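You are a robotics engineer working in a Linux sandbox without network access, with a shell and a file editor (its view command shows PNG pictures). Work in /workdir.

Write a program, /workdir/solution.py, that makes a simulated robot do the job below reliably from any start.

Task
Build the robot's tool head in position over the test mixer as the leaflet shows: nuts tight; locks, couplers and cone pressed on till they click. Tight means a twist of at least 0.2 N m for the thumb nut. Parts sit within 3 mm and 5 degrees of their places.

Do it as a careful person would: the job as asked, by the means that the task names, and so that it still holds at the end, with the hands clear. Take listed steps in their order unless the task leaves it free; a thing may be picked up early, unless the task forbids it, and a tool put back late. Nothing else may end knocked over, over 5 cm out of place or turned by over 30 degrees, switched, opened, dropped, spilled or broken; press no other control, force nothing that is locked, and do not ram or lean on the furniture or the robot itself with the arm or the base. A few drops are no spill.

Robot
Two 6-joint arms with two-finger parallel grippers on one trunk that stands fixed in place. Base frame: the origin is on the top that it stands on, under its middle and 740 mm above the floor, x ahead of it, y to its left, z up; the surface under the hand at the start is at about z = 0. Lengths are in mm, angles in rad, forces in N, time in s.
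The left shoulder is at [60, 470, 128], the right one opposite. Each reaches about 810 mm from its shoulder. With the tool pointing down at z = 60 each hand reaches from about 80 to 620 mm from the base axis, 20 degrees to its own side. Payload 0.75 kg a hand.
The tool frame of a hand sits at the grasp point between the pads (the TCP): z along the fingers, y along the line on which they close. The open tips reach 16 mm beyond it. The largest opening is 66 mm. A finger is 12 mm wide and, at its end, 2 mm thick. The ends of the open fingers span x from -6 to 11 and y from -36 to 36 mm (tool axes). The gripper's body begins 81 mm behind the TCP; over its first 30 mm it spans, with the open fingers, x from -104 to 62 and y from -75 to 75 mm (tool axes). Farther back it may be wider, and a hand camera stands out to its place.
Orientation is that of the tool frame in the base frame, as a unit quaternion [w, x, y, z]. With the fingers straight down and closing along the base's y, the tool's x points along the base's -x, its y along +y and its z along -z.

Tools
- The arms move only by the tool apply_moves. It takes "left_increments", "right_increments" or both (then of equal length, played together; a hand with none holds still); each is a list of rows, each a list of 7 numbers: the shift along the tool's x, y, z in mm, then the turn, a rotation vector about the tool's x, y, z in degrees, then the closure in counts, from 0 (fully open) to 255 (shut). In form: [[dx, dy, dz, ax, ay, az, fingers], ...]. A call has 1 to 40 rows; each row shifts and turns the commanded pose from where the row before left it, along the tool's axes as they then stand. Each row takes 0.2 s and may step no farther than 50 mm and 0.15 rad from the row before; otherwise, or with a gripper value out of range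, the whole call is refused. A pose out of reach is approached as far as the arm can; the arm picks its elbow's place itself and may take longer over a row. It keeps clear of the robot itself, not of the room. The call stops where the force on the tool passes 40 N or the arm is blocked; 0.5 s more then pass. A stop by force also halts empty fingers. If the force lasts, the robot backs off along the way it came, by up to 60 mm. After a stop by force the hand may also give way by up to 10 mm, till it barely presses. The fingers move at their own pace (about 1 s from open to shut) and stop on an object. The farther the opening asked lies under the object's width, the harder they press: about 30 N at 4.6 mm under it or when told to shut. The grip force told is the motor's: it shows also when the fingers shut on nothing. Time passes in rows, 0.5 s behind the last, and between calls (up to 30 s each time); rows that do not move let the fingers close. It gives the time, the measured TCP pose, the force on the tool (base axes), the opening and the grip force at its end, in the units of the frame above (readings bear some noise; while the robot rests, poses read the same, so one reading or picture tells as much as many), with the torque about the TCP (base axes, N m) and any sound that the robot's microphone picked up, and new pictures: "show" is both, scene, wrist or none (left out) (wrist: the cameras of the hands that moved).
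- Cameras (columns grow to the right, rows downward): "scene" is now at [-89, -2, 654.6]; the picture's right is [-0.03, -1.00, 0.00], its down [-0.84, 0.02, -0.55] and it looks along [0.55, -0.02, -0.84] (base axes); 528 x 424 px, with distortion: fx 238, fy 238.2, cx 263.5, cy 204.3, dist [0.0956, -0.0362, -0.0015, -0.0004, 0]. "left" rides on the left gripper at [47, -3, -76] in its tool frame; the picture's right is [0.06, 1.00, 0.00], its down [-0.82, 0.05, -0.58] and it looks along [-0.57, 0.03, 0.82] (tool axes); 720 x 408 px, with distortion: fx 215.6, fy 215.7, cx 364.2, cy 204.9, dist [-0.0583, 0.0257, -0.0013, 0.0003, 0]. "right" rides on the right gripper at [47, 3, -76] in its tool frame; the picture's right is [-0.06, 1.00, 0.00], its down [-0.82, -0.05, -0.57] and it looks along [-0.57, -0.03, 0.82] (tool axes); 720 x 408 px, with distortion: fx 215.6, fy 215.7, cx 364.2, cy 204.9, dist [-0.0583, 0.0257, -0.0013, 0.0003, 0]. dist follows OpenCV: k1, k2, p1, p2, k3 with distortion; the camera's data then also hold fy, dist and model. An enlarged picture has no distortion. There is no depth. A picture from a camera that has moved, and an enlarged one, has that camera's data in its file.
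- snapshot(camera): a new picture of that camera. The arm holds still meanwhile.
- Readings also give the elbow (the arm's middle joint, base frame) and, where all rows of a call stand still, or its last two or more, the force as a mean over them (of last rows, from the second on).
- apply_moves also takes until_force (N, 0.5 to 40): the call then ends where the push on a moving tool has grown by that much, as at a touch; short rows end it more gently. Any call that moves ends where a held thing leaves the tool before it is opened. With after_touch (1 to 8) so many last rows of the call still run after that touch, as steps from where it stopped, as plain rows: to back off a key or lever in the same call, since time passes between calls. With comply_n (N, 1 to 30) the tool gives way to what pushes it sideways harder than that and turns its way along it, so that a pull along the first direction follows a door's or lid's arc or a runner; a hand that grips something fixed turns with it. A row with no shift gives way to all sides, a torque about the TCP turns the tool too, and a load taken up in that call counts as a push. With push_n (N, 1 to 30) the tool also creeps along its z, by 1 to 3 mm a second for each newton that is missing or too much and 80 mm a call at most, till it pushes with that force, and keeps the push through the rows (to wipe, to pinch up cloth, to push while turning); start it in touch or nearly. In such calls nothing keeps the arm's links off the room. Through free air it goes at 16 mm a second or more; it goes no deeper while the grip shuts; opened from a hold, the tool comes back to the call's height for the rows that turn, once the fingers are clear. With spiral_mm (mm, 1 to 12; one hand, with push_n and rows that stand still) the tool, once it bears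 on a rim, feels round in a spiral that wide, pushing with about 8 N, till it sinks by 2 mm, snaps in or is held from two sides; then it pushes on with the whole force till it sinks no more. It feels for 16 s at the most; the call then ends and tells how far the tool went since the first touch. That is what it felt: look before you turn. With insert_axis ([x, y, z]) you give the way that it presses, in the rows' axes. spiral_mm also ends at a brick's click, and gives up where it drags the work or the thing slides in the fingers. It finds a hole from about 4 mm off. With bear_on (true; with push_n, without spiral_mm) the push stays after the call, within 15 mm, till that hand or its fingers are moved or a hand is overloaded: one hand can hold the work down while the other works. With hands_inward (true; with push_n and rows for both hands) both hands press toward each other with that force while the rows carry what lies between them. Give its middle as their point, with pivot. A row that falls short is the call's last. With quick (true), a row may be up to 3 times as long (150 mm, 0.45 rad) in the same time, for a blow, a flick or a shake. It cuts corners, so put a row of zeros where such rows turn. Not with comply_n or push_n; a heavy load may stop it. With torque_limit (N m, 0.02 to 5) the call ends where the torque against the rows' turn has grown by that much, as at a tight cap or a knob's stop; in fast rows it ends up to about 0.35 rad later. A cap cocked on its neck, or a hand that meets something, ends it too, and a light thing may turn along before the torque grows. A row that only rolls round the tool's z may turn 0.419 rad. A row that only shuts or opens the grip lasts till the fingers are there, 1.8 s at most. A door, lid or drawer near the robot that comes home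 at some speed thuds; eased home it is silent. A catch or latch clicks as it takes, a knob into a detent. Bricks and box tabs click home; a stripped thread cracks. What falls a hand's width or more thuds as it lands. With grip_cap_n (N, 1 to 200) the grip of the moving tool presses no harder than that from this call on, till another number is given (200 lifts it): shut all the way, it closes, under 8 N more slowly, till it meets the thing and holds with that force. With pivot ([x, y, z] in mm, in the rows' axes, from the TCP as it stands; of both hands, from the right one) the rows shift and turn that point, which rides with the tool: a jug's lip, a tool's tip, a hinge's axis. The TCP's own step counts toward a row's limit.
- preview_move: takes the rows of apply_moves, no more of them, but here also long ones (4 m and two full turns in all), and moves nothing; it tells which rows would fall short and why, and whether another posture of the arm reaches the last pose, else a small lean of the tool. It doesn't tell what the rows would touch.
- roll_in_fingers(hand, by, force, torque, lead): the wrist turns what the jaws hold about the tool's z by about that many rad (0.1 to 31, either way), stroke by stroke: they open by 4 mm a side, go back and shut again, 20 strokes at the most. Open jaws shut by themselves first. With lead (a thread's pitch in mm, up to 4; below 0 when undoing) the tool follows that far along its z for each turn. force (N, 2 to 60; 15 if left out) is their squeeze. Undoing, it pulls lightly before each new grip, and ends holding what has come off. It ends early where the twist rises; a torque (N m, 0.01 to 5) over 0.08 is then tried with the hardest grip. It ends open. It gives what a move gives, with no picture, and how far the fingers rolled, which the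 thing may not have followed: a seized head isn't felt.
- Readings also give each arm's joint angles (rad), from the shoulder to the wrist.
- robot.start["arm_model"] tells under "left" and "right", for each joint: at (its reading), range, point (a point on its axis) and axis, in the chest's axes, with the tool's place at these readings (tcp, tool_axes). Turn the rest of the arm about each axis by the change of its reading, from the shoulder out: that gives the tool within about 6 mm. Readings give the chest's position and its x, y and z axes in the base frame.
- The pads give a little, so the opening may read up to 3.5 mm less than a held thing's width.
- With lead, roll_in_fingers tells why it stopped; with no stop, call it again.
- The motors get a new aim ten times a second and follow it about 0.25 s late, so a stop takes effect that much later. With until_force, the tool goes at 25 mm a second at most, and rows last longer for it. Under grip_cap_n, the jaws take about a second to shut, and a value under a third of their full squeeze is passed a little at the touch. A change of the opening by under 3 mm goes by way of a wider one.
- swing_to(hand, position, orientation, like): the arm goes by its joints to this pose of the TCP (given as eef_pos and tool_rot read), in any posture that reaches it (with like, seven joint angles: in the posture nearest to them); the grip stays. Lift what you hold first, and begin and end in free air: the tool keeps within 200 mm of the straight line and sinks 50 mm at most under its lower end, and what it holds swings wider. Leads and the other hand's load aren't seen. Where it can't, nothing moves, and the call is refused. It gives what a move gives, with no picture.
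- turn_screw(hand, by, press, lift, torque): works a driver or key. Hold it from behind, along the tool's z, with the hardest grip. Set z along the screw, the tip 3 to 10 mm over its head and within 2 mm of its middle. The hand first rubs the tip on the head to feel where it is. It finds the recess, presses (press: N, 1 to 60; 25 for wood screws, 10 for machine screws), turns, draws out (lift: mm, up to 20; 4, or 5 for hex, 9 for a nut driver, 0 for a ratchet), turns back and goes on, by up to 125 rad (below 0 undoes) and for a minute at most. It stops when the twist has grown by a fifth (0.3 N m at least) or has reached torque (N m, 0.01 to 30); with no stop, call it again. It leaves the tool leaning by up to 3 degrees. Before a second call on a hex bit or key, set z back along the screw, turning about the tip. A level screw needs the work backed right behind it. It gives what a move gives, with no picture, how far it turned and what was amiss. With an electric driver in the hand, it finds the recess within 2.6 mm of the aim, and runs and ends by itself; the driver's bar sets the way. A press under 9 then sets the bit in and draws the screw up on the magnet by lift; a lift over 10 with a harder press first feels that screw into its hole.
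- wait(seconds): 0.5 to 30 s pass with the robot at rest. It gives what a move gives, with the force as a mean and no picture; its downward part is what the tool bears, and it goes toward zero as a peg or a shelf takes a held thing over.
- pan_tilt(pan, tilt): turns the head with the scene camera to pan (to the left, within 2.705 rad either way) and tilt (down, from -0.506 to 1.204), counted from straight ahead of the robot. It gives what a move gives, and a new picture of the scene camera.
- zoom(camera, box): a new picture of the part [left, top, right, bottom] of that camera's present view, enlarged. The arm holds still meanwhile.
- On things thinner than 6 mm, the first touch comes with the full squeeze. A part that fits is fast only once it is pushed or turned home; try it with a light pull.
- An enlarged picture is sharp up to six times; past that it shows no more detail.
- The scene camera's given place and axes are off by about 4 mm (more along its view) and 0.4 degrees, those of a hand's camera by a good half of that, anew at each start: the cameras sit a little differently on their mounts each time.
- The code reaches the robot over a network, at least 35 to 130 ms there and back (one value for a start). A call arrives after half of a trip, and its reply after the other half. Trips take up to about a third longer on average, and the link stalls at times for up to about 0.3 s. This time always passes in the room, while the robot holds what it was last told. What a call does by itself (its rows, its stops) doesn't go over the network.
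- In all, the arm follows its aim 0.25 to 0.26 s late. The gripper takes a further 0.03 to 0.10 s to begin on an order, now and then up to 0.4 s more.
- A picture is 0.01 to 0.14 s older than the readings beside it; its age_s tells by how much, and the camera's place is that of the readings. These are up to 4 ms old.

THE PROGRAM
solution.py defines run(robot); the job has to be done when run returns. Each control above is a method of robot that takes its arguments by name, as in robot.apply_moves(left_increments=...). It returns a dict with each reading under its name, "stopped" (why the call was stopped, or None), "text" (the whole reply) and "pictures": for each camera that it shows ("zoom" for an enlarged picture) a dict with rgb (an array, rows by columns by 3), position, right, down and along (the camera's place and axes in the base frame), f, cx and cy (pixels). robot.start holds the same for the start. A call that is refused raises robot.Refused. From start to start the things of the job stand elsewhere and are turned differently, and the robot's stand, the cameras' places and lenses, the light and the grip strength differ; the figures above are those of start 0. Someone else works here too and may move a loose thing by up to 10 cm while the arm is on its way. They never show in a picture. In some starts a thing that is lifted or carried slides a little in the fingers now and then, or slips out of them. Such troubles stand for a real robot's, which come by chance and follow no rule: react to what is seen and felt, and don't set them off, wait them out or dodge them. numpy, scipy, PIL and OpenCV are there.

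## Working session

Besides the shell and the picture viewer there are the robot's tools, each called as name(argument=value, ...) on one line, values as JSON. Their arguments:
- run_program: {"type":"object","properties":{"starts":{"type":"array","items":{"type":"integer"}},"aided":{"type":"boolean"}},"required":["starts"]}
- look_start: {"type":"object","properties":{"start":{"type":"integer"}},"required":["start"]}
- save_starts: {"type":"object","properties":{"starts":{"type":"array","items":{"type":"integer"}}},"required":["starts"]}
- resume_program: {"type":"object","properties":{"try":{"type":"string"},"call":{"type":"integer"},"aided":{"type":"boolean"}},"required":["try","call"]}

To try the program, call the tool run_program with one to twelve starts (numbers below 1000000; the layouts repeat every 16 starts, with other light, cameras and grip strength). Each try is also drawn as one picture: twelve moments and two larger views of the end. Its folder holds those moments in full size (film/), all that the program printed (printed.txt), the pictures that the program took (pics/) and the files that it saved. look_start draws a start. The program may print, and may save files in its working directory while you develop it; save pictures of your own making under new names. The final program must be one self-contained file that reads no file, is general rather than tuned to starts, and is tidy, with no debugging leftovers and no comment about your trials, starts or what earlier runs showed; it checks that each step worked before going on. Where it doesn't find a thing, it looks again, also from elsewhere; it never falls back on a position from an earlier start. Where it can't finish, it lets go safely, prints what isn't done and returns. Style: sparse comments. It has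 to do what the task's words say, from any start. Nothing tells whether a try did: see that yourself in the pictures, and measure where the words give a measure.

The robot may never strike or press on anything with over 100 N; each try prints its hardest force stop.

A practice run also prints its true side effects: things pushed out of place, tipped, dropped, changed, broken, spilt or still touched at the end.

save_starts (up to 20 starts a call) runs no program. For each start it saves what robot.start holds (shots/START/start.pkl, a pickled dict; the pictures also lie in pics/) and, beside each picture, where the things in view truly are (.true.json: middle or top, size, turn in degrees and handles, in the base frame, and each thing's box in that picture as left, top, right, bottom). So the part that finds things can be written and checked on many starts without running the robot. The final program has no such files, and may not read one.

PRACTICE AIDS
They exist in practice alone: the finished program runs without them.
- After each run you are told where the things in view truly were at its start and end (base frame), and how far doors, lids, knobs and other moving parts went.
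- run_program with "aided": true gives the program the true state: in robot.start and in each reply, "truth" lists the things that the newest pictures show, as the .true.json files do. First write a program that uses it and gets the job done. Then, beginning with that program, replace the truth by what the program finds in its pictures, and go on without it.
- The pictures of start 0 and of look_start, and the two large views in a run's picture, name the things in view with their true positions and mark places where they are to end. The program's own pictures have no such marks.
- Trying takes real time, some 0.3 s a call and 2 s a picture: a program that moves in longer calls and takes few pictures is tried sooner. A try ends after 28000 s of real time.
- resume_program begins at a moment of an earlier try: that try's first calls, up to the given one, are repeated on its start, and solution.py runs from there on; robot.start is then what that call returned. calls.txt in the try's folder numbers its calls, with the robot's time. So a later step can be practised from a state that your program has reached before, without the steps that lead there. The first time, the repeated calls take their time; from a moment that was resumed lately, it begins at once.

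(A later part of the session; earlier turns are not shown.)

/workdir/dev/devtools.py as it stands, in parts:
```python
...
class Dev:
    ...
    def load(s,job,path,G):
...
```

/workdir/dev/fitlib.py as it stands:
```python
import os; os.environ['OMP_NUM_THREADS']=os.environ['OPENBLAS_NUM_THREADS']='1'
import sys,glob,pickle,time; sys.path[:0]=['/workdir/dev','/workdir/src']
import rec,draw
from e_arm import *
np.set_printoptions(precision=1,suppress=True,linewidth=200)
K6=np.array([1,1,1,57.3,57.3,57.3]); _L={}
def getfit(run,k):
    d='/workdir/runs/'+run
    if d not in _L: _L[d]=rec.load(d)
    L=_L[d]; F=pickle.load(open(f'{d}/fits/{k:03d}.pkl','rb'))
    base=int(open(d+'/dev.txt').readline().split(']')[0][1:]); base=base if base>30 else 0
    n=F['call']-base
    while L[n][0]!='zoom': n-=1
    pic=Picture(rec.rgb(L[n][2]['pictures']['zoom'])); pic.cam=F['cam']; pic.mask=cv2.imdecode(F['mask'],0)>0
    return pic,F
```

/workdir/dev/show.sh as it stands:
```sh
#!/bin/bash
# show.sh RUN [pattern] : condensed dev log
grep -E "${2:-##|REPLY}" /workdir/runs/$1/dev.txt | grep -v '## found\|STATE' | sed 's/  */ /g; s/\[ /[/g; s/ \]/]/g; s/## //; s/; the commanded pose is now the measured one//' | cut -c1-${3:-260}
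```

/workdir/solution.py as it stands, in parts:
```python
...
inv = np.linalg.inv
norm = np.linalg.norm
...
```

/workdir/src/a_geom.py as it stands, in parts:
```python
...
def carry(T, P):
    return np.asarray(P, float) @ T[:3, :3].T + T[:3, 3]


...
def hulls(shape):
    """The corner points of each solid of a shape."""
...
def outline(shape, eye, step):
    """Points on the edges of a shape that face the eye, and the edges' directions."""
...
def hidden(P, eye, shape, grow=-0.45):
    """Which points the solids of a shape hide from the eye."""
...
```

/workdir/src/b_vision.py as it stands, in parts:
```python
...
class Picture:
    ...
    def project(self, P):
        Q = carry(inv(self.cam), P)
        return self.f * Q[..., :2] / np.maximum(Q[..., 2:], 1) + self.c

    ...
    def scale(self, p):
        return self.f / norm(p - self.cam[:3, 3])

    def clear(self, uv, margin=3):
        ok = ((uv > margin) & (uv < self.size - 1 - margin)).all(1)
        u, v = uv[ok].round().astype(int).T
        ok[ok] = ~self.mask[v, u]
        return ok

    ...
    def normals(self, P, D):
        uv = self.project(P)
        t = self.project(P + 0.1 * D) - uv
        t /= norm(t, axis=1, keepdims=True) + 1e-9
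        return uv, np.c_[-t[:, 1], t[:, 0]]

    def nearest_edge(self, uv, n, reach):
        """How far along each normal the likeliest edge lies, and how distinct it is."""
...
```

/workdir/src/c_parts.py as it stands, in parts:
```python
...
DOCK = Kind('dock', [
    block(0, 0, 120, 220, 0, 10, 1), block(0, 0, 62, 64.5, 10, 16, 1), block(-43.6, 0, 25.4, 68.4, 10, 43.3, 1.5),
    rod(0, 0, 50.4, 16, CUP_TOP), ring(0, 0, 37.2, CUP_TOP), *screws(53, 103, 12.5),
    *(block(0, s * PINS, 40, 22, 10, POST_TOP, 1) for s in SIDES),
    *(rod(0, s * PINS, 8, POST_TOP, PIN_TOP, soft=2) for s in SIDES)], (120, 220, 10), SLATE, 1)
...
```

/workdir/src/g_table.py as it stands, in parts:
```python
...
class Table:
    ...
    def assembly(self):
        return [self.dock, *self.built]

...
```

run_program(starts=[0,1,3,4,5,7])

```text
start 0: the program ran to its end; ended at 1557 s after 858 calls; force stops 0; side effects: none; picture: runs/028_start0/film.png
truly, at the start (base frame, mm): setting vial middle [157.0, 101.0, 31.0], turned -98.0 degrees; carrier plate middle [370.0, 206.0, 43.0], turned -95.0 degrees; gripper finger middle [265.0, -235.0, 35.0], turned -90.0 degrees; gripper finger middle [265.0, -290.0, 35.0], turned -90.0 degrees; gripper body middle [264.0, 251.0, 17.0], turned -95.0 degrees; finger sensor middle [325.0, -235.0, 23.0], turned -90.0 degrees; spacer sleeve middle [162.0, 383.0, 10.0], turned -127.0 degrees; finger sensor middle [325.0, -290.0, 23.0], turned -90.0 degrees; spacer sleeve middle [387.0, 334.0, 10.0], turned -66.0 degrees; flange bar middle [459.0, 194.0, 10.0], turned -88.0 degrees; air coupler middle [265.0, -355.0, 26.0], turned -90.0 degrees; thumb nut middle [231.0, -458.0, 7.0], turned -99.0 degrees; dock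 lock middle [417.0, -146.0, 9.0], turned -73.0 degrees; air coupler middle [325.0, -355.0, 26.0], turned -90.0 degrees; thumb nut middle [323.0, -507.0, 7.0], turned -100.0 degrees; dock lock middle [415.0, -317.0, 9.0], turned -114.0 degrees
truly, at the end (base frame, mm): setting vial middle [290.0, -49.0, 47.0], turned -83.0 degrees; carrier plate middle [290.0, -50.0, 137.0], turned -90.0 degrees; gripper finger middle [291.0, -27.0, 87.0], turned -90.0 degrees; gripper finger middle [290.0, -74.0, 87.0], turned -90.0 degrees; gripper body middle [290.0, -51.0, 121.0], turned -90.0 degrees; finger sensor middle [311.0, -71.0, 140.0], turned -71.0 degrees; spacer sleeve middle [290.0, -98.0, 148.0], turned -143.0 degrees; finger sensor middle [311.0, -31.0, 140.0], turned -27.0 degrees; spacer sleeve middle [290.0, -3.0, 148.0], turned -157.0 degrees; flange bar middle [290.0, -50.0, 168.0], turned -91.0 degrees; air coupler middle [268.0, -71.0, 144.0], turned -27.0 degrees; thumb nut middle [290.0, -98.0, 173.0], turned -66.0 degrees; dock lock middle [290.0, -132.0, 113.0], turned -59.0 degrees; air coupler middle [268.0, -31.0, 144.0], turned -75.0 degrees; thumb nut middle [290.0, -2.0, 173.0], turned -143.0 degrees; dock lock middle [290.0, 32.0, 113.0], turned -11.0 degrees

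start 1: the program ran to its end; ended at 1058 s after 524 calls; force stops 0; side effects: none; picture: runs/028_start1/film.png
truly, at the start (base frame, mm): setting vial middle [181.0, 67.0, 31.0], turned -97.0 degrees; carrier plate middle [355.0, 135.0, 43.0], turned -92.0 degrees; gripper finger middle [265.0, -285.0, 35.0], turned -90.0 degrees; gripper finger middle [265.0, -340.0, 35.0], turned -90.0 degrees; gripper body middle [159.0, 186.0, 17.0], turned -82.0 degrees; finger sensor middle [325.0, -285.0, 23.0], turned -90.0 degrees; spacer sleeve middle [243.0, 325.0, 10.0], turned -66.0 degrees; finger sensor middle [325.0, -340.0, 23.0], turned -90.0 degrees; spacer sleeve middle [428.0, 238.0, 10.0], turned -54.0 degrees; flange bar middle [455.0, 41.0, 10.0], turned -92.0 degrees; air coupler middle [265.0, -405.0, 26.0], turned -90.0 degrees; thumb nut middle [177.0, -397.0, 7.0], turned -119.0 degrees; dock lock middle [410.0, -296.0, 9.0], turned -89.0 degrees; air coupler middle [325.0, -405.0, 26.0], turned -90.0 degrees; thumb nut middle [218.0, -533.0, 7.0], turned -87.0 degrees; dock lock middle [425.0, -217.0, 9.0], turned -100.0 degrees
truly, at the end (base frame, mm): setting vial middle [289.0, -99.0, 47.0], turned -176.0 degrees; carrier plate middle [291.0, -101.0, 137.0], turned -90.0 degrees; gripper finger middle [290.0, -124.0, 87.0], turned 90.0 degrees; gripper finger middle [291.0, -76.0, 87.0], turned -90.0 degrees; gripper body middle [291.0, -100.0, 121.0], turned -90.0 degrees; finger sensor middle [313.0, -120.0, 141.0], turned -78.0 degrees; spacer sleeve middle [243.0, 325.0, 10.0], turned -66.0 degrees; finger sensor middle [313.0, -80.0, 141.0], turned 9.0 degrees; spacer sleeve middle [428.0, 238.0, 10.0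], turned -54.0 degrees; flange bar middle [455.0, 41.0, 10.0], turned -92.0 degrees; air coupler middle [265.0, -405.0, 26.0], turned -90.0 degrees; thumb nut middle [177.0, -397.0, 7.0], turned -119.0 degrees; dock lock middle [290.0, -182.0, 113.0], turned -134.0 degrees; air coupler middle [325.0, -405.0, 26.0], turned -90.0 degrees; thumb nut middle [218.0, -533.0, 7.0], turned -87.0 degrees; dock lock middle [290.0, -18.0, 113.0], turned -57.0 degrees
Not done: the finger sensor did not stay on its seat

start 3: the program ran to its end; ended at 1557 s after 885 calls; force stops 0; side effects: none; picture: runs/028_start3/film.png
truly, at the start (base frame, mm): setting vial middle [240.0, 61.0, 31.0], turned -91.0 degrees; carrier plate middle [325.0, 120.0, 43.0], turned -81.0 degrees; gripper finger middle [265.0, -285.0, 35.0], turned -90.0 degrees; gripper finger middle [265.0, -340.0, 35.0], turned -90.0 degrees; gripper body middle [141.0, 107.0, 17.0], turned -77.0 degrees; finger sensor middle [325.0, -285.0, 23.0], turned -90.0 degrees; spacer sleeve middle [225.0, 192.0, 10.0], turned -98.0 degrees; finger sensor middle [325.0, -340.0, 23.0], turned -90.0 degrees; spacer sleeve middle [242.0, 273.0, 10.0], turned -121.0 degrees; flange bar middle [497.0, 56.0, 10.0], turned -128.0 degrees; air coupler middle [265.0, -405.0, 26.0], turned -90.0 degrees; thumb nut middle [171.0, -398.0, 7.0], turned -116.0 degrees; dock lock middle [436.0, -196.0, 9.0], turned -55.0 degrees; air coupler middle [325.0, -405.0, 26.0], turned -90.0 degrees; thumb nut middle [205.0, -453.0, 7.0], turned -57.0 degrees; dock lock middle [438.0, -295.0, 9.0], turned -73.0 degrees
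truly, at the end (base frame, mm): setting vial middle [291.0, -100.0, 47.0], turned -107.0 degrees; carrier plate middle [290.0, -100.0, 137.0], turned -90.0 degrees; gripper finger middle [289.0, -76.0, 87.0], turned 91.0 degrees; gripper finger middle [290.0, -124.0, 87.0], turned -90.0 degrees; gripper body middle [290.0, -99.0, 121.0], turned -90.0 degrees; finger sensor middle [312.0, -119.0, 140.0], turned -59.0 degrees; spacer sleeve middle [290.0, -147.0, 148.0], turned -97.0 degrees; finger sensor middle [312.0, -79.0, 140.0], turned 0.0 degrees; spacer sleeve middle [290.0, -51.0, 148.0], turned -104.0 degrees; flange bar middle [290.0, -99.0, 168.0], turned -90.0 degrees; air coupler middle [268.0, -79.0, 144.0], turned -45.0 degrees; thumb nut middle [290.0, -52.0, 173.0], turned -124.0 degrees; dock lock middle [290.0, -18.0, 113.0], turned -100.0 degrees; air coupler middle [268.0, -119.0, 144.0], turned -15.0 degrees; thumb nut middle [290.0, -148.0, 173.0], turned -41.0 degrees; dock lock middle [290.0, -182.0, 113.0], turned -159.0 degrees

start 4: the program ran to its end; ended at 1666 s after 936 calls; force stops 0; side effects: none; picture: runs/028_start4/film.png
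truly, at the start (base frame, mm): setting vial middle [321.0, 17.0, 31.0], turned -113.0 degrees; carrier plate middle [304.0, 197.0, 43.0], turned -94.0 degrees; gripper finger middle [215.0, -235.0, 35.0], turned -90.0 degrees; gripper finger middle [215.0, -290.0, 35.0], turned -90.0 degrees; gripper body middle [117.0, 188.0, 17.0], turned -107.0 degrees; finger sensor middle [275.0, -235.0, 23.0], turned -90.0 degrees; spacer sleeve middle [177.0, 315.0, 10.0], turned -100.0 degrees; finger sensor middle [275.0, -290.0, 23.0], turned -90.0 degrees; spacer sleeve middle [226.0, 392.0, 10.0], turned -93.0 degrees; flange bar middle [411.0, 82.0, 10.0], turned -76.0 degrees; air coupler middle [215.0, -355.0, 26.0], turned -90.0 degrees; thumb nut middle [76.0, -334.0, 7.0], turned -58.0 degrees; dock lock middle [350.0, -121.0, 9.0], turned -110.0 degrees; air coupler middle [275.0, -355.0, 26.0], turned -90.0 degrees; thumb nut middle [262.0, -449.0, 7.0], turned -129.0 degrees; dock lock middle [327.0, -300.0, 9.0], turned -69.0 degrees
truly, at the end (base frame, mm): setting vial middle [239.0, -51.0, 47.0], turned 157.0 degrees; carrier plate middle [241.0, -50.0, 137.0], turned 90.0 degrees; gripper finger middle [241.0, -26.0, 87.0], turned 90.0 degrees; gripper finger middle [241.0, -74.0, 87.0], turned -90.0 degrees; gripper body middle [241.0, -51.0, 121.0], turned -90.0 degrees; finger sensor middle [263.0, -70.0, 140.0], turned -70.0 degrees; spacer sleeve middle [240.0, -2.0, 148.0], turned -125.0 degrees; finger sensor middle [263.0, -30.0, 140.0], turned -30.0 degrees; spacer sleeve middle [240.0, -97.0, 148.0], turned 175.0 degrees; flange bar middle [241.0, -51.0, 168.0], turned -90.0 degrees; air coupler middle [220.0, -71.0, 144.0], turned -44.0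 degrees; thumb nut middle [240.0, -98.0, 173.0], turned -101.0 degrees; dock lock middle [240.0, -132.0, 113.0], turned -20.0 degrees; air coupler middle [220.0, -31.0, 144.0], turned -74.0 degrees; thumb nut middle [241.0, -2.0, 173.0], turned 161.0 degrees; dock lock middle [240.0, 32.0, 113.0], turned -68.0 degrees

start 5: the program ran to its end; ended at 1641 s after 901 calls; force stops 0; side effects: none; picture: runs/028_start5/film.png
truly, at the start (base frame, mm): setting vial middle [378.0, -53.0, 31.0], turned -74.0 degrees; carrier plate middle [341.0, 95.0, 43.0], turned -105.0 degrees; gripper finger middle [265.0, -335.0, 35.0], turned -90.0 degrees; gripper finger middle [265.0, -390.0, 35.0], turned -90.0 degrees; gripper body middle [209.0, 151.0, 17.0], turned -79.0 degrees; finger sensor middle [325.0, -335.0, 23.0], turned -90.0 degrees; spacer sleeve middle [365.0, 303.0, 10.0], turned -125.0 degrees; finger sensor middle [325.0, -390.0, 23.0], turned -90.0 degrees; spacer sleeve middle [449.0, 204.0, 10.0], turned -89.0 degrees; flange bar middle [505.0, 110.0, 10.0], turned -65.0 degrees; air coupler middle [265.0, -455.0, 26.0], turned -90.0 degrees; thumb nut middle [244.0, -542.0, 7.0], turned -82.0 degrees; dock lock middle [339.0, -269.0, 9.0], turned -116.0 degrees; air coupler middle [325.0, -455.0, 26.0], turned -90.0 degrees; thumb nut middle [398.0, -582.0, 7.0], turned -67.0 degrees; dock lock middle [381.0, -291.0, 9.0], turned -104.0 degrees
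truly, at the end (base frame, mm): setting vial middle [291.0, -150.0, 47.0], turned -58.0 degrees; carrier plate middle [290.0, -150.0, 137.0], turned -90.0 degrees; gripper finger middle [290.0, -173.0, 87.0], turned 90.0 degrees; gripper finger middle [291.0, -126.0, 87.0], turned -90.0 degrees; gripper body middle [290.0, -149.0, 121.0], turned -90.0 degrees; finger sensor middle [312.0, -169.0, 140.0], turned -62.0 degrees; spacer sleeve middle [291.0, -102.0, 148.0], turned -157.0 degrees; finger sensor middle [312.0, -129.0, 140.0], turned 15.0 degrees; spacer sleeve middle [290.0, -197.0, 148.0], turned -88.0 degrees; flange bar middle [290.0, -150.0, 168.0], turned -90.0 degrees; air coupler middle [269.0, -169.0, 144.0], turned 1.0 degrees; thumb nut middle [290.0, -102.0, 173.0], turned 28.0 degrees; dock lock middle [290.0, -232.0, 113.0], turned -161.0 degrees; air coupler middle [269.0, -129.0, 144.0], turned -30.0 degrees; thumb nut middle [290.0, -198.0, 173.0], turned 12.0 degrees; dock lock middle [290.0, -68.0, 113.0], turned -29.0 degrees

start 7: the program ran to its end; ended at 1315 s after 781 calls; force stops 0; side effects: none; picture: runs/028_start7/film.png
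truly, at the start (base frame, mm): setting vial middle [291.0, 47.0, 31.0], turned -90.0 degrees; carrier plate middle [327.0, 185.0, 43.0], turned -94.0 degrees; gripper finger middle [265.0, -285.0, 35.0], turned -90.0 degrees; gripper finger middle [265.0, -340.0, 35.0], turned -90.0 degrees; gripper body middle [120.0, 49.0, 17.0], turned -109.0 degrees; finger sensor middle [325.0, -285.0, 23.0], turned -90.0 degrees; spacer sleeve middle [232.0, 251.0, 10.0], turned -112.0 degrees; finger sensor middle [325.0, -340.0, 23.0], turned -90.0 degrees; spacer sleeve middle [418.0, 309.0, 10.0], turned -74.0 degrees; flange bar middle [424.0, 20.0, 10.0], turned -87.0 degrees; air coupler middle [265.0, -405.0, 26.0], turned -90.0 degrees; thumb nut middle [215.0, -441.0, 7.0], turned -128.0 degrees; dock lock middle [402.0, -268.0, 9.0], turned -51.0 degrees; air coupler middle [325.0, -405.0, 26.0], turned -90.0 degrees; thumb nut middle [356.0, -555.0, 7.0], turned -93.0 degrees; dock lock middle [415.0, -343.0, 9.0], turned -62.0 degrees
truly, at the end (base frame, mm): setting vial middle [290.0, -101.0, 47.0], turned -90.0 degrees; carrier plate middle [290.0, -100.0, 137.0], turned 90.0 degrees; gripper body middle [291.0, -101.0, 121.0], turned -90.0 degrees; finger sensor middle [312.0, -121.0, 140.0], turned -60.0 degrees; spacer sleeve middle [290.0, -149.0, 148.0], turned -144.0 degrees; spacer sleeve middle [290.0, -53.0, 148.0], turned -93.0 degrees; flange bar middle [290.0, -101.0, 168.0], turned -90.0 degrees; air coupler middle [269.0, -121.0, 144.0], turned -15.0 degrees; thumb nut middle [290.0, -52.0, 173.0], turned -104.0 degrees; dock lock middle [290.0, -182.0, 113.0], turned -6.0 degrees; air coupler middle [269.0, -81.0, 144.0], turned -44.0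 degrees; thumb nut middle [290.0, -148.0, 173.0], turned 3.0 degrees; dock lock middle [290.0, -18.0, 113.0], turned -31.0 degrees; changer cone middle [290.0, -101.0, 182.0], turned -6.0 degrees; tool head leaflet middle [606.0, -425.0, 133.0], turned -101.0 degrees
```

```bash
cd /workdir; for s in 0 1 3 4 5 7; do echo "== $s"; dev/show.sh 028_start$s 'TROUBLE|SLID|felt|pop|thud|crack|stopped|pressed 0' 150 | grep -v "it sank and bears"; grep "## twist" runs/028_start$s/dev.txt | awk '$7>0.25{printf "%s ",$7}'; echo; grep -m3 "gripped" runs/028_start$s/dev.txt | tail -1;  done
```

```text
== 0
[50] SLID 0.69 [-1.6 -0.1 -0.3 -0.2 -0.4 0.]
[234] felt gripper body [0.7 -1.6 3.3]
[265] TROUBLE the finger sensor did not stay on its seat
[309] felt finger sensor [-0.8 0.4 3.1]
[351] felt air coupler [0.2 -0.9 -1.]
[379] felt spacer sleeve [-0.4 -5.9 -4.3]
[396] SLID 0.89 [-1.9 -0. -0.3 -0.1 -0.5 -0.]
[646] felt thumb nut [1.1 1.3 5.2]
[732] REPLY heard: pop
[746] REPLY heard: pop
0.27 0.28 0.34 0.39 0.28 0.36 0.39 
[87] ## gripped carrier plate 51.50
== 1
[59] felt setting vial [-0.1 1.6 0.7]
[64] TROUBLE the setting vial did not stay on its seat
[198] felt gripper finger [-0.1 2.1 0.3]
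[334] TROUBLE the finger sensor did not stay on its seat
[362] TROUBLE the finger sensor did not stay on its seat
[379] SLID 0.83 [0. -0. 0.3 0.1 -2. -0.]
[387] felt finger sensor [-1.4 1.8 1.6]
[392] TROUBLE the finger sensor did not stay on its seat
[422] felt finger sensor [-1.7 1.4 1.9]
[446] felt finger sensor [-3.5 0. 10.5]
[449] felt finger sensor [-5.1 -3.5 1.9]
[454] TROUBLE the finger sensor did not stay on its seat
[483] felt finger sensor [-2.2 -1. 4.2]
[486] felt finger sensor [-2.6 -0.7 4.1]
[489] felt finger sensor [0.7 -2. 3.6]
[499] felt finger sensor [-0.9 -2.9 4.4]
[500] SLID 0.87 [1.1 0.1 -2.7 0. -6. 0.]
[502] felt finger sensor [-0.8 -0.2 6.3]
[505] felt finger sensor [1.6 -2. 6.1]
[517] felt finger sensor [1.7 0. 4.8]
[524] TROUBLE the finger sensor did not stay on its seat

[110] ## gripped carrier plate 51.70
== 3
[137] felt gripper finger [1.3 0.9 44.6]
[142] SLID 0.90 [0.7 -0.4 -0.5 0.1 1.6 -0.]
[180] felt gripper finger [2.4 3. 44.8]
[190] felt gripper finger [-1.5 1. -0.1]
[209] SLID 0.96 [0.9 0.1 -2.2 -0. -0.3 -0.]
[214] felt dock lock [-0.1 0.3 2.6]
[276] felt gripper body [-1.4 1.9 0.2]
[277] SLID 0.76 [-0. 0. -0.2 -0.2 4.5 -0.1]
0.26 0.31 0.43 0.39 0.30 0.29 0.32 0.35 
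[98] ## gripped carrier plate 51.50
== 4
[50] SLID 0.72 [-1.6 -0.1 0.1 -0.2 0. 0.]
[237] felt gripper body [2. -2.5 0.4]
[238] SLID 0.71 [-0.2 0.1 0.3 -0.1 2.3 0.]
[268] TROUBLE the finger sensor did not stay on its seat
[318] felt finger sensor [0.1 0.7 3.4]
[391] felt spacer sleeve [1.9 -4.9 -3.1]
[419] TROUBLE the spacer sleeve is not where it was
[589] TROUBLE the left hand does not get to its place
0.34 0.32 0.29 0.38 0.38 
[104] ## gripped gripper finger 27.00
== 5
[78] SLID 0.97 [-1.7 -0.1 -0.3 0.1 -0.1 -0.1]
[214] SLID 0.86 [-2.4 -0. -0.3 -0.2 -0. -0.3]
[281] TROUBLE the finger sensor did not stay on its seat
[325] felt finger sensor [-1.5 2.4 3.]
[330] TROUBLE the finger sensor did not stay on its seat
[455] SLID 0.75 [-2.5 -0.1 -0.5 -0. 0. 0.]
[496] TROUBLE the flange bar is not where it was
0.27 0.37 0.37 0.26 0.33 0.34 
[89] ## gripped carrier plate 51.50
== 7
[226] felt gripper body [-0.2 -0.8 1.]
[368] TROUBLE the spacer sleeve is not where it was
[770] SLID 0.66 [2. 0.1 0.4 -0. -0.9 0.]
0.26 0.28 0.34 0.37 0.27 0.32 0.36 
[89] ## gripped carrier plate 51.70
```

```bash
cd /workdir && for s in 0 1 3 4 5 7; do echo "== $s"; grep "## checked" runs/028_start$s/dev.txt | sed 's/  */ /g; s/\[ /[/g; s/## checked //' | awk '{printf "%s %s %s%s%s | ", $3,$4,$5,$6,$7}'; echo; done; grep -n "check finger sensor" runs/028_start1/dev.txt | head -4 | cut -c1-140;  grep -n "check finger sensor" runs/028_start0/dev.txt | head -4| cut -c1-140
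```

```text
== 0
vial 0.89 [-0.1.20.9] | plate 0.89 [0.1-0.60.2] | finger 0.84 [0.20.20.3] | finger 0.89 [0.11.-0.3] | lock 0.84 [0.50.3-1.3] | lock 0.77 [0.50.40.9] | body 0.80 [0.8-0.3-0.3] | sensor 0.86 [-1.6-1.63.4] | sensor 0.73 [0.5-0.60.9] | sensor 0.82 [-0.4-0.2.8] | coupler 0.78 [0.4-0.6-0.7] | coupler 0.81 [0.5-0.70.6] | sleeve 0.84 [-0.4-1.3-2.1] | sleeve 0.82 [0.61.2-3.4] | bar 0.82 [1.-0.4-2.6] | nut 0.73 [-0.8-0.27.1] | nut 0.76 [-0.60.16.6] | nut 0.74 [-0.3-0.31.4] | nut 0.74 [-0.20.44.3] | nut 0.79 [-0.0.15.3] | nut 0.80 [0.40.5-1. | cone 0.68 [0.10.32.3] | 
== 1
vial 0.74 [-0.20.93. | vial 0.92 [-1.0.50.7] | plate 0.92 [-0.2-0.4-0.5] | finger 0.94 [-0.1-0.11.6] | finger 0.86 [-0.30.51.2] | lock 0.64 [0.1-1.11. | lock 0.87 [0.1-1.2-0. | body 0.93 [-0.1-0.70.5] | sensor 0.86 [-0.7-0.84. | sensor 0.89 [-0.3-0.53.5] | sensor 0.80 [-1.30.93.7] | sensor 0.64 [-2.2-0.12.7] | sensor 0.90 [-0.5-0.5. | sensor 0.97 [0.30.6.5] | 
== 3
vial 0.86 [0.1-0.90.3] | plate 0.93 [0.40.2-0.2] | finger 0.91 [0.30.21.2] | finger 0.96 [-0.1-0.21.2] | lock 0.81 [0.3-0.52.4] | lock 0.86 [0.40.20.2] | body 0.87 [-0.50.90.4] | sensor 0.87 [-0.1-1.32.7] | sensor 0.90 [0.6-0.52.5] | coupler 0.86 [0.2-0.10.5] | coupler 0.85 [-0.60.40.9] | sleeve 0.83 [0.2-1.3-1. | sleeve 0.83 [0.61.-1.5] | bar 0.90 [0.91.3-1.3] | nut 0.84 [0.7-0.44.3] | nut 0.86 [0.4-0.75.7] | nut 0.81 [-0.1-1.0.2] | nut 0.84 [0.4-0.75.2] | nut 0.82 [0.3-1.6. | nut 0.85 [0.1-0.6-0.2] | cone 0.77 [0.50.10.5] | 
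== 4
vial 0.84 [-0.90.20.5] | plate 0.91 [-0.3-1.0.4] | finger 0.91 [0.-0.51.2] | finger 0.94 [0.3-0.0.9] | lock 0.85 [0.4-0.20.1] | lock 0.83 [0.40.-0.2] | body 0.83 [0.3-1.1-0.6] | sensor 0.83 [0.1-0.93. | sensor 0.91 [0.7-0.31.7] | sensor 0.87 [-0.5-0.12.5] | coupler 0.80 [-0.2-0.30.8] | coupler 0.83 [0.1-0.0.3] | sleeve 0.78 [0.-1.1-1.4] | sleeve 0.85 [0.20.5-1.6] | bar 0.84 [-0.3-1.1-1.9] | nut 0.80 [0.10.26.9] | nut 0.80 [0.30.46.9] | nut 0.82 [-0.20.73.5] | nut 0.81 [-0.20.50.2] | nut 0.79 [-0.40.6.2] | nut 0.83 [-0.40.6.5] | nut 0.84 [0.1-0.41.1] | cone 0.77 [-0.4-0.71.6] | 
== 5
vial 0.85 [0.4-0.41.4] | plate 0.92 [0.1-0.40.1] | finger 0.87 [0.20.0.8] | finger 0.86 [0.30.30.4] | lock 0.87 [-0.21.1-2.3] | lock 0.88 [0.50.6-0.8] | body 0.83 [0.60.50.2] | sensor 0.78 [-0.4-0.63. | sensor 0.85 [0.5-0.72.6] | sensor 0.78 [0.5-0.62.8] | sensor 0.76 [0.1-0.6-0.1] | coupler 0.80 [0.80.1-0.7] | coupler 0.84 [0.2-0.0.1] | sleeve 0.81 [0.70.7-2.8] | sleeve 0.83 [0.60.9-3.3] | bar 0.83 [0.4-0.8-2.2] | nut 0.78 [0.1-0.95. | nut 0.78 [-0.2-0.85.5] | nut 0.78 [-0.3-0.60.2] | nut 0.73 [-0.7-0.56.4] | nut 0.74 [-0.5-0.65.9] | nut 0.73 [-0.6-0.8-0.2] | cone 0.69 [-0.5-1.91.7] | 
== 7
vial 0.85 [0.-0.90.8] | plate 0.90 [0.50.70.1] | finger 0.83 [-0.0.40.3] | finger 0.91 [0.20.30.9] | lock 0.85 [-0.40.4-1.1] | lock 0.86 [-0.30.3-0.9] | body 0.81 [-0.1-0.70.6] | sensor 0.78 [0.2-1.2.5] | sensor 0.79 [0.3-0.41. | coupler 0.81 [0.6-0.-0.1] | coupler 0.83 [-0.2-0.20.7] | sleeve 0.83 [0.5-1.2-2. | sleeve 0.79 [0.11.3-2. | bar 0.84 [0.0.6-1.9] | nut 0.76 [-0.80.27.2] | nut 0.76 [-0.70.36.8] | nut 0.78 [-0.90.20.8] | nut 0.78 [-0.40.5.5] | nut 0.81 [-0.30.14.9] | nut 0.83 [-0.40.3-0.8] | cone 0.74 [-0.3-0.91.4] | 
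524:[334]   fit#103 check finger sensor 0.86 45 x [-1.   0.2  4.   0.1 -0.5 -0. ] sd [0.3 0.2 0.6 0.4 0.4 1. ]
583:[362]   fit#112 check finger sensor 0.89 45 x [-0.3  0.5  3.5 -0.6 -1.3  0. ] sd [0.3 0.3 0.6 0.5 0.5 1. ]
644:[392]   fit#121 check finger sensor 0.80 42 x [-0.3  1.6  3.7 -5.7 -1.2  0. ] sd [0.3 0.3 0.6 0.5 0.5 1. ]
708:[427]   fit#130 check finger sensor 0.64 48 x [-0.1  2.2  2.7 -5.8 -0.  -0. ] sd [0.4 0.5 0.7 0.8 0.6 1. ]
414:[265]   fit#91 check finger sensor 0.86 45 x [-2.1  0.6  3.4  0.5 -0.3 -0. ] sd [0.3 0.2 0.6 0.4 0.5 1. ]
476:[292]   fit#100 check finger sensor 0.73 58 x [-0.6 -0.5  0.9 -1.  -0.8  0. ] sd [0.4 0.2 0.6 0.5 0.7 1. ]
510:[314]   fit#109 check finger sensor 0.82 45 x [-0.4  0.2  2.8 -0.2 -0.5  0. ] sd [0.3 0.2 0.6 0.5 0.5 1. ]
```

```bash
cd /workdir && cat > dev/dims2.py <<'E'
"""Least-squares corrections of the models' dimensions from saved fits of the assembly."""
from fitlib import *
import collections, scipy.sparse as sp, scipy.sparse.linalg as spl
KINDS=[v for v in list(globals().values()) if isinstance(v,Kind)]
def kind_of(shape):
    def d(k): return (abs(np.vstack(list(hulls(shape))).max(0)-k.corners.max(0)).sum())+abs(len(k.shape)-len(shape))*0.3
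    return min(KINDS,key=d)
rows=[]; names={}; prior={}
def var(key,sd):
    if key not in names: names[key]=len(names); prior[key]=sd
    return names[key]
npic=0
for run in sys.argv[1:]:
    for f in sorted(glob.glob(f'/workdir/runs/{run}/fits/*.pkl')):
        k=int(f[-7:-4]); F=pickle.load(open(f,'rb'))
        if F['name']!='dock' or F['score']<0.7: continue
        pic,F=getfit(run,k); npic+=1
        things=[(kind_of(s),F['move']@T) for s,T in F['things']]
        allp=[(kd.shape,T) for kd,T in things]+F['others']
        eye=pic.cam[:3,3]; cam=[var((run,k,'cam',i),(2,2,2,.02,.02,.02)[i]) for i in range(6)]
        for ti,(kd,T) in enumerate(things):
            own=[var((run,k,ti,i),(.6,.6,.006)[i] if kd is not DOCK else 1e-4) for i in range(3)]
            sc=pic.scale(T[:3,3]+(0,0,kd.height))
            for pi,prim in enumerate(kd.shape):
                typ,c,h,soft=prim
                Pl,Dl=outline([prim],carry(inv(T),eye),max(0.6,5/sc))
                P,D=carry(T,Pl),Dl@T[:3,:3].T
                keep=np.ones(len(P),bool)
                for s,U in allp: keep&=~hidden(carry(inv(U),P),carry(inv(U),eye),s)
                uv,n=pic.normals(P,D); keep&=pic.clear(uv)&((P-eye)@pic.cam[:3,2]>20)
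                if keep.sum()<2: continue
                Pl,Dl,P,uv,n=Pl[keep],Dl[keep],P[keep],uv[keep],n[keep]
                off,st=pic.nearest_edge(uv,n,max(1.5,0.7*sc))
                def J(V): return ((pic.project(P+0.1*V)-uv)*n).sum(1)/0.1
                Q=Pl-c; R=T[:3,:3]; one=np.ones((len(P),1)); cols=[]
                for i in range(3):
                    e=np.eye(3)[i]; cols+= [(np.full(len(P),cam[i]),J(one*e)),(np.full(len(P),cam[3+i]),J(np.cross(e,P-things[0][1][:3,3]-(0,0,100))/100)*100)]
                cols+=[(np.full(len(P),own[0]),J(one*[1,0,0])),(np.full(len(P),own[1]),J(one*[0,1,0])),(np.full(len(P),own[2]),J(np.cross([0,0,1],P-T[:3,3])))]
                key=(kd.name,typ,round(abs(c[0]),1),round(2*h[0],1),round(2*h[1],1),round(c[2]-h[2],1),round(c[2]+h[2],1))
                flat=np.abs(Dl[:,2])<0.1; top=Q[:,2]>=0
                if typ in('rod','ring'):
                    rad=Q*[1,1,0]; rad/=norm(rad,axis=1,keepdims=True)
                    cols.append((np.array([var((key,'D '+('top' if t else 'bot') if fl else 'D side'),1) for fl,t in zip(flat,top)]),J(rad@R.T)/2))
                else:
                    for i in (0,1):
                        if h[i]: cols.append((np.full(len(P),var((key,'S'+'xy'[i]),1)),J((np.eye(3)[i]*np.sign(Q[:,i:i+1]))@R.T)/2*(abs(Dl[:,i])<0.5)))
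                cols.append((np.array([var((key,'Z '+('top' if t else 'bot')),1.0) for t in top]),J(one*[0,0,1])*flat))
                if abs(c[0])>1: cols.append((np.full(len(P),var((key,'X'),.5)),J(one*R[:,0]*np.sign(c[0]))))
                if abs(c[1])>1: cols.append((np.full(len(P),var((key,'Y'),.3)),J(one*R[:,1]*np.sign(c[1]))))
                rows.append((cols,off,st,sc,key))
I,Jx,V,y,w0,scs,keys=[],[],[],[],[],[],[]; n=0
for cols,off,st,sc,key in rows:
    for idx,v in cols: I.append(n+np.arange(len(off))); Jx.append(idx); V.append(v)
    y.append(off); w0.append(st); scs.append(np.full(len(off),sc)); keys+=[key]*len(off); n+=len(off)
A=sp.csr_matrix((np.concatenate(V),(np.concatenate(I),np.concatenate(Jx))),(n,len(names))); y=np.concatenate(y); w0=np.concatenate(w0); scs=np.concatenate(scs)
Pm=sp.diags([1/prior[k]**2 for k in names]); x=np.zeros(len(names))
for it in range(6):
    r=y-A@x; w=w0/(1+(r/np.maximum(0.8,0.35*scs))**2)**2/1.5**2
    H=(A.T@sp.diags(w)@A+Pm).tocsc(); x=spl.spsolve(H,A.T@(w*y))
good=collections.defaultdict(list)
for k,a,b in zip(keys,w0,r/np.maximum(1.2,0.25*scs)): good[k].append(a*np.exp(-.5*b*b))
by=collections.defaultdict(list)
for k,i in names.items():
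    if isinstance(k[0],tuple) and H[i,i]>15: by[k[0]].append(f'{k[1]} {x[i]:+.2f}')
print(npic,'pictures')
for k in sorted(by): print(*k,f'n={len(good[k])} q={np.mean(good[k]):.2f}:',', '.join(sorted(by[k])))
E
export MALLOC_TRIM_THRESHOLD_=1000000000 MALLOC_MMAP_THRESHOLD_=1000000000; cd dev && time python3 dims2.py 028_start{0,3,4,5,7}; python3 - <<'E'
import json,glob
S={}
for f in glob.glob('/workdir/shots/*/pics/*.true.json'):
    for t in json.load(open(f))['things']: S[t['name']]=t['size']
print(S)
E
```

```text
272 pictures
air coupler ring 0.0 5.2 5.2 27.0 27.0 n=608 q=0.91: D top +0.12, Z top +0.68
air coupler rod 0.0 13.8 13.8 15.6 27.0 n=2893 q=0.86: D bot +0.06, D side -0.46, D top -0.02, Z bot +0.72, Z top +0.50
air coupler rod 0.0 15.0 15.0 8.2 15.6 n=2782 q=0.80: D bot +0.13, D side -0.03, D top +0.07, Z bot +0.75, Z top +0.72
carrier plate block 0.0 52.0 192.0 0.0 10.0 n=15882 q=0.95: Sx -0.02, Sy +0.16, Z bot +0.04, Z top -0.26
carrier plate patch 0.0 16.8 9.0 10.0 10.0 n=998 q=0.81: Sx +1.01, Sy +0.07, Y +0.22, Z top -0.50
carrier plate ring 0.0 8.7 8.7 10.0 10.0 n=480 q=0.87: D top +0.87, Y +0.15, Z top +0.01
carrier plate rod 0.0 5.9 5.9 10.0 86.0 n=14884 q=0.76: D bot +0.92, D side -0.01, D top +0.14, Y +0.02, Z bot -0.18, Z top -0.13
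dock block 0.0 40.0 22.0 10.0 94.0 n=12147 q=0.74: Sx -0.30, Sy +0.09, Y -0.01, Z bot +0.50, Z top -0.38
dock block 0.0 62.0 64.5 10.0 16.0 n=7211 q=0.82: Sx +0.08, Sy -0.14, Z bot +3.83, Z top -0.90
dock block 0.0 120.0 220.0 0.0 10.0 n=26691 q=0.82: Sx -0.09, Sy +0.01, Z bot +0.37, Z top -0.19
dock block 43.6 25.4 68.4 10.0 43.3 n=15444 q=0.83: Sx -0.01, Sy -0.41, X -0.06, Z bot -1.16, Z top +0.49
dock ring 0.0 37.2 37.2 48.4 48.4 n=2107 q=0.80: D top +0.09, Z top -0.29
dock ring 53.0 2.5 2.5 12.5 12.5 n=2298 q=0.78: D top -0.46, X +0.05, Y +0.06, Z top +0.24
dock ring 53.0 7.0 7.0 11.5 11.5 n=3103 q=0.82: D top -0.82, X -0.05, Y -0.05, Z top +0.81
dock rod 0.0 8.0 8.0 94.0 116.6 n=1974 q=0.80: D bot +0.74, D side -0.11, D top -0.21, Y -0.06, Z bot -0.35, Z top -0.10
dock rod 0.0 50.4 50.4 16.0 48.4 n=6472 q=0.86: D bot -0.32, D side -0.29, D top -0.21, Z bot +0.03, Z top -0.19
dock lock rod 0.0 18.0 18.0 0.0 18.0 n=3202 q=0.80: D bot +0.38, D side -0.38, D top -0.16, Z top -0.45
finger sensor ring 0.0 7.2 7.2 33.0 33.0 n=1254 q=0.90: D top +0.11, Z top +0.55
finger sensor rod 0.0 11.5 11.5 0.0 14.0 n=201 q=0.61: D top +0.50, Z top -0.16
finger sensor rod 0.0 14.0 14.0 14.0 33.0 n=4499 q=0.81: D bot +0.62, D side -0.01, D top +0.57, Z bot +0.55, Z top +0.09
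flange bar block 0.0 24.0 124.0 0.0 8.0 n=4769 q=0.78: Sx -0.08, Sy -0.08, Z bot +1.99, Z top -0.57
flange bar ring 0.0 7.1 7.1 8.0 8.0 n=81 q=0.74: D top -0.04, Y -0.06
flange bar rod 0.0 12.0 9.5 8.0 20.0 n=778 q=0.58: D bot -0.16, D side -0.04, D top +0.03, Z top +0.03
gripper body block 0.0 52.0 24.0 0.0 14.0 n=2474 q=0.80: Sx +0.63, Sy -0.15, Y -0.03, Z bot +0.34, Z top -1.29
gripper body block 0.0 60.0 120.0 14.0 34.0 n=13339 q=0.85: Sx -0.07, Sy -0.17, Z bot -1.27, Z top +0.07
gripper body patch 30.0 0.0 70.0 15.3 31.3 n=3204 q=0.89: Sy +0.01, X +0.16, Z top +0.94
gripper body ring 0.0 7.0 7.0 34.0 34.0 n=614 q=0.85: D top +0.44, Y -0.07, Z top +0.14
gripper body ring 21.1 8.1 8.1 34.0 34.0 n=860 q=0.91: D top +0.09, X +0.35, Y -0.04, Z top +0.45
gripper body ring 21.1 12.0 12.0 34.0 34.0 n=1290 q=0.92: D top +0.02, X +0.35, Y -0.03, Z top +0.42
gripper body ring 21.8 12.2 12.2 34.0 34.0 n=986 q=0.68: D top +0.48, X -0.14, Y -0.04, Z top +0.06
gripper body ring 21.8 16.0 16.0 34.0 34.0 n=1980 q=0.86: D top +0.17, X -0.21, Y -0.03, Z top +0.49
gripper finger block 0.0 28.0 14.0 46.0 57.0 n=1820 q=0.89: Sx +0.11, Sy +0.06, Z bot +0.17, Z top -0.29
spacer sleeve rod 0.0 18.0 18.0 0.0 20.0 n=325 q=0.93: D bot -0.41, D side -0.45, D top -0.33, Z bot +0.18, Z top -0.23
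thumb nut ring 0.0 6.6 6.6 14.0 14.0 n=393 q=0.73: D top -0.20, Z top -0.17
thumb nut ring 0.0 24.4 24.4 14.0 14.0 n=1382 q=0.73: D top +0.09, Z top -0.16
thumb nut rod 0.0 26.0 26.0 3.5 14.0 n=2208 q=0.70: D bot +0.25, D side -0.21, D top -0.21, Z bot +0.31, Z top -0.46
{'setting vial': [35.0, 35.0, 62.0], 'carrier plate': [192.0, 52.0, 86.0], 'gripper finger': [14.0, 28.0, 57.0], 'gripper body': [120.0, 60.0, 34.0], 'finger sensor': [14.0, 14.0, 33.0], 'spacer sleeve': [18.0, 18.0, 20.0], 'flange bar': [124.0, 24.0, 20.0], 'air coupler': [15.0, 15.0, 27.0], 'thumb nut': [27.0, 27.0, 14.0], 'dock lock': [18.0, 18.0, 18.0]}
real	1m2.553s
user	0m57.261s
sys	0m2.767s
```

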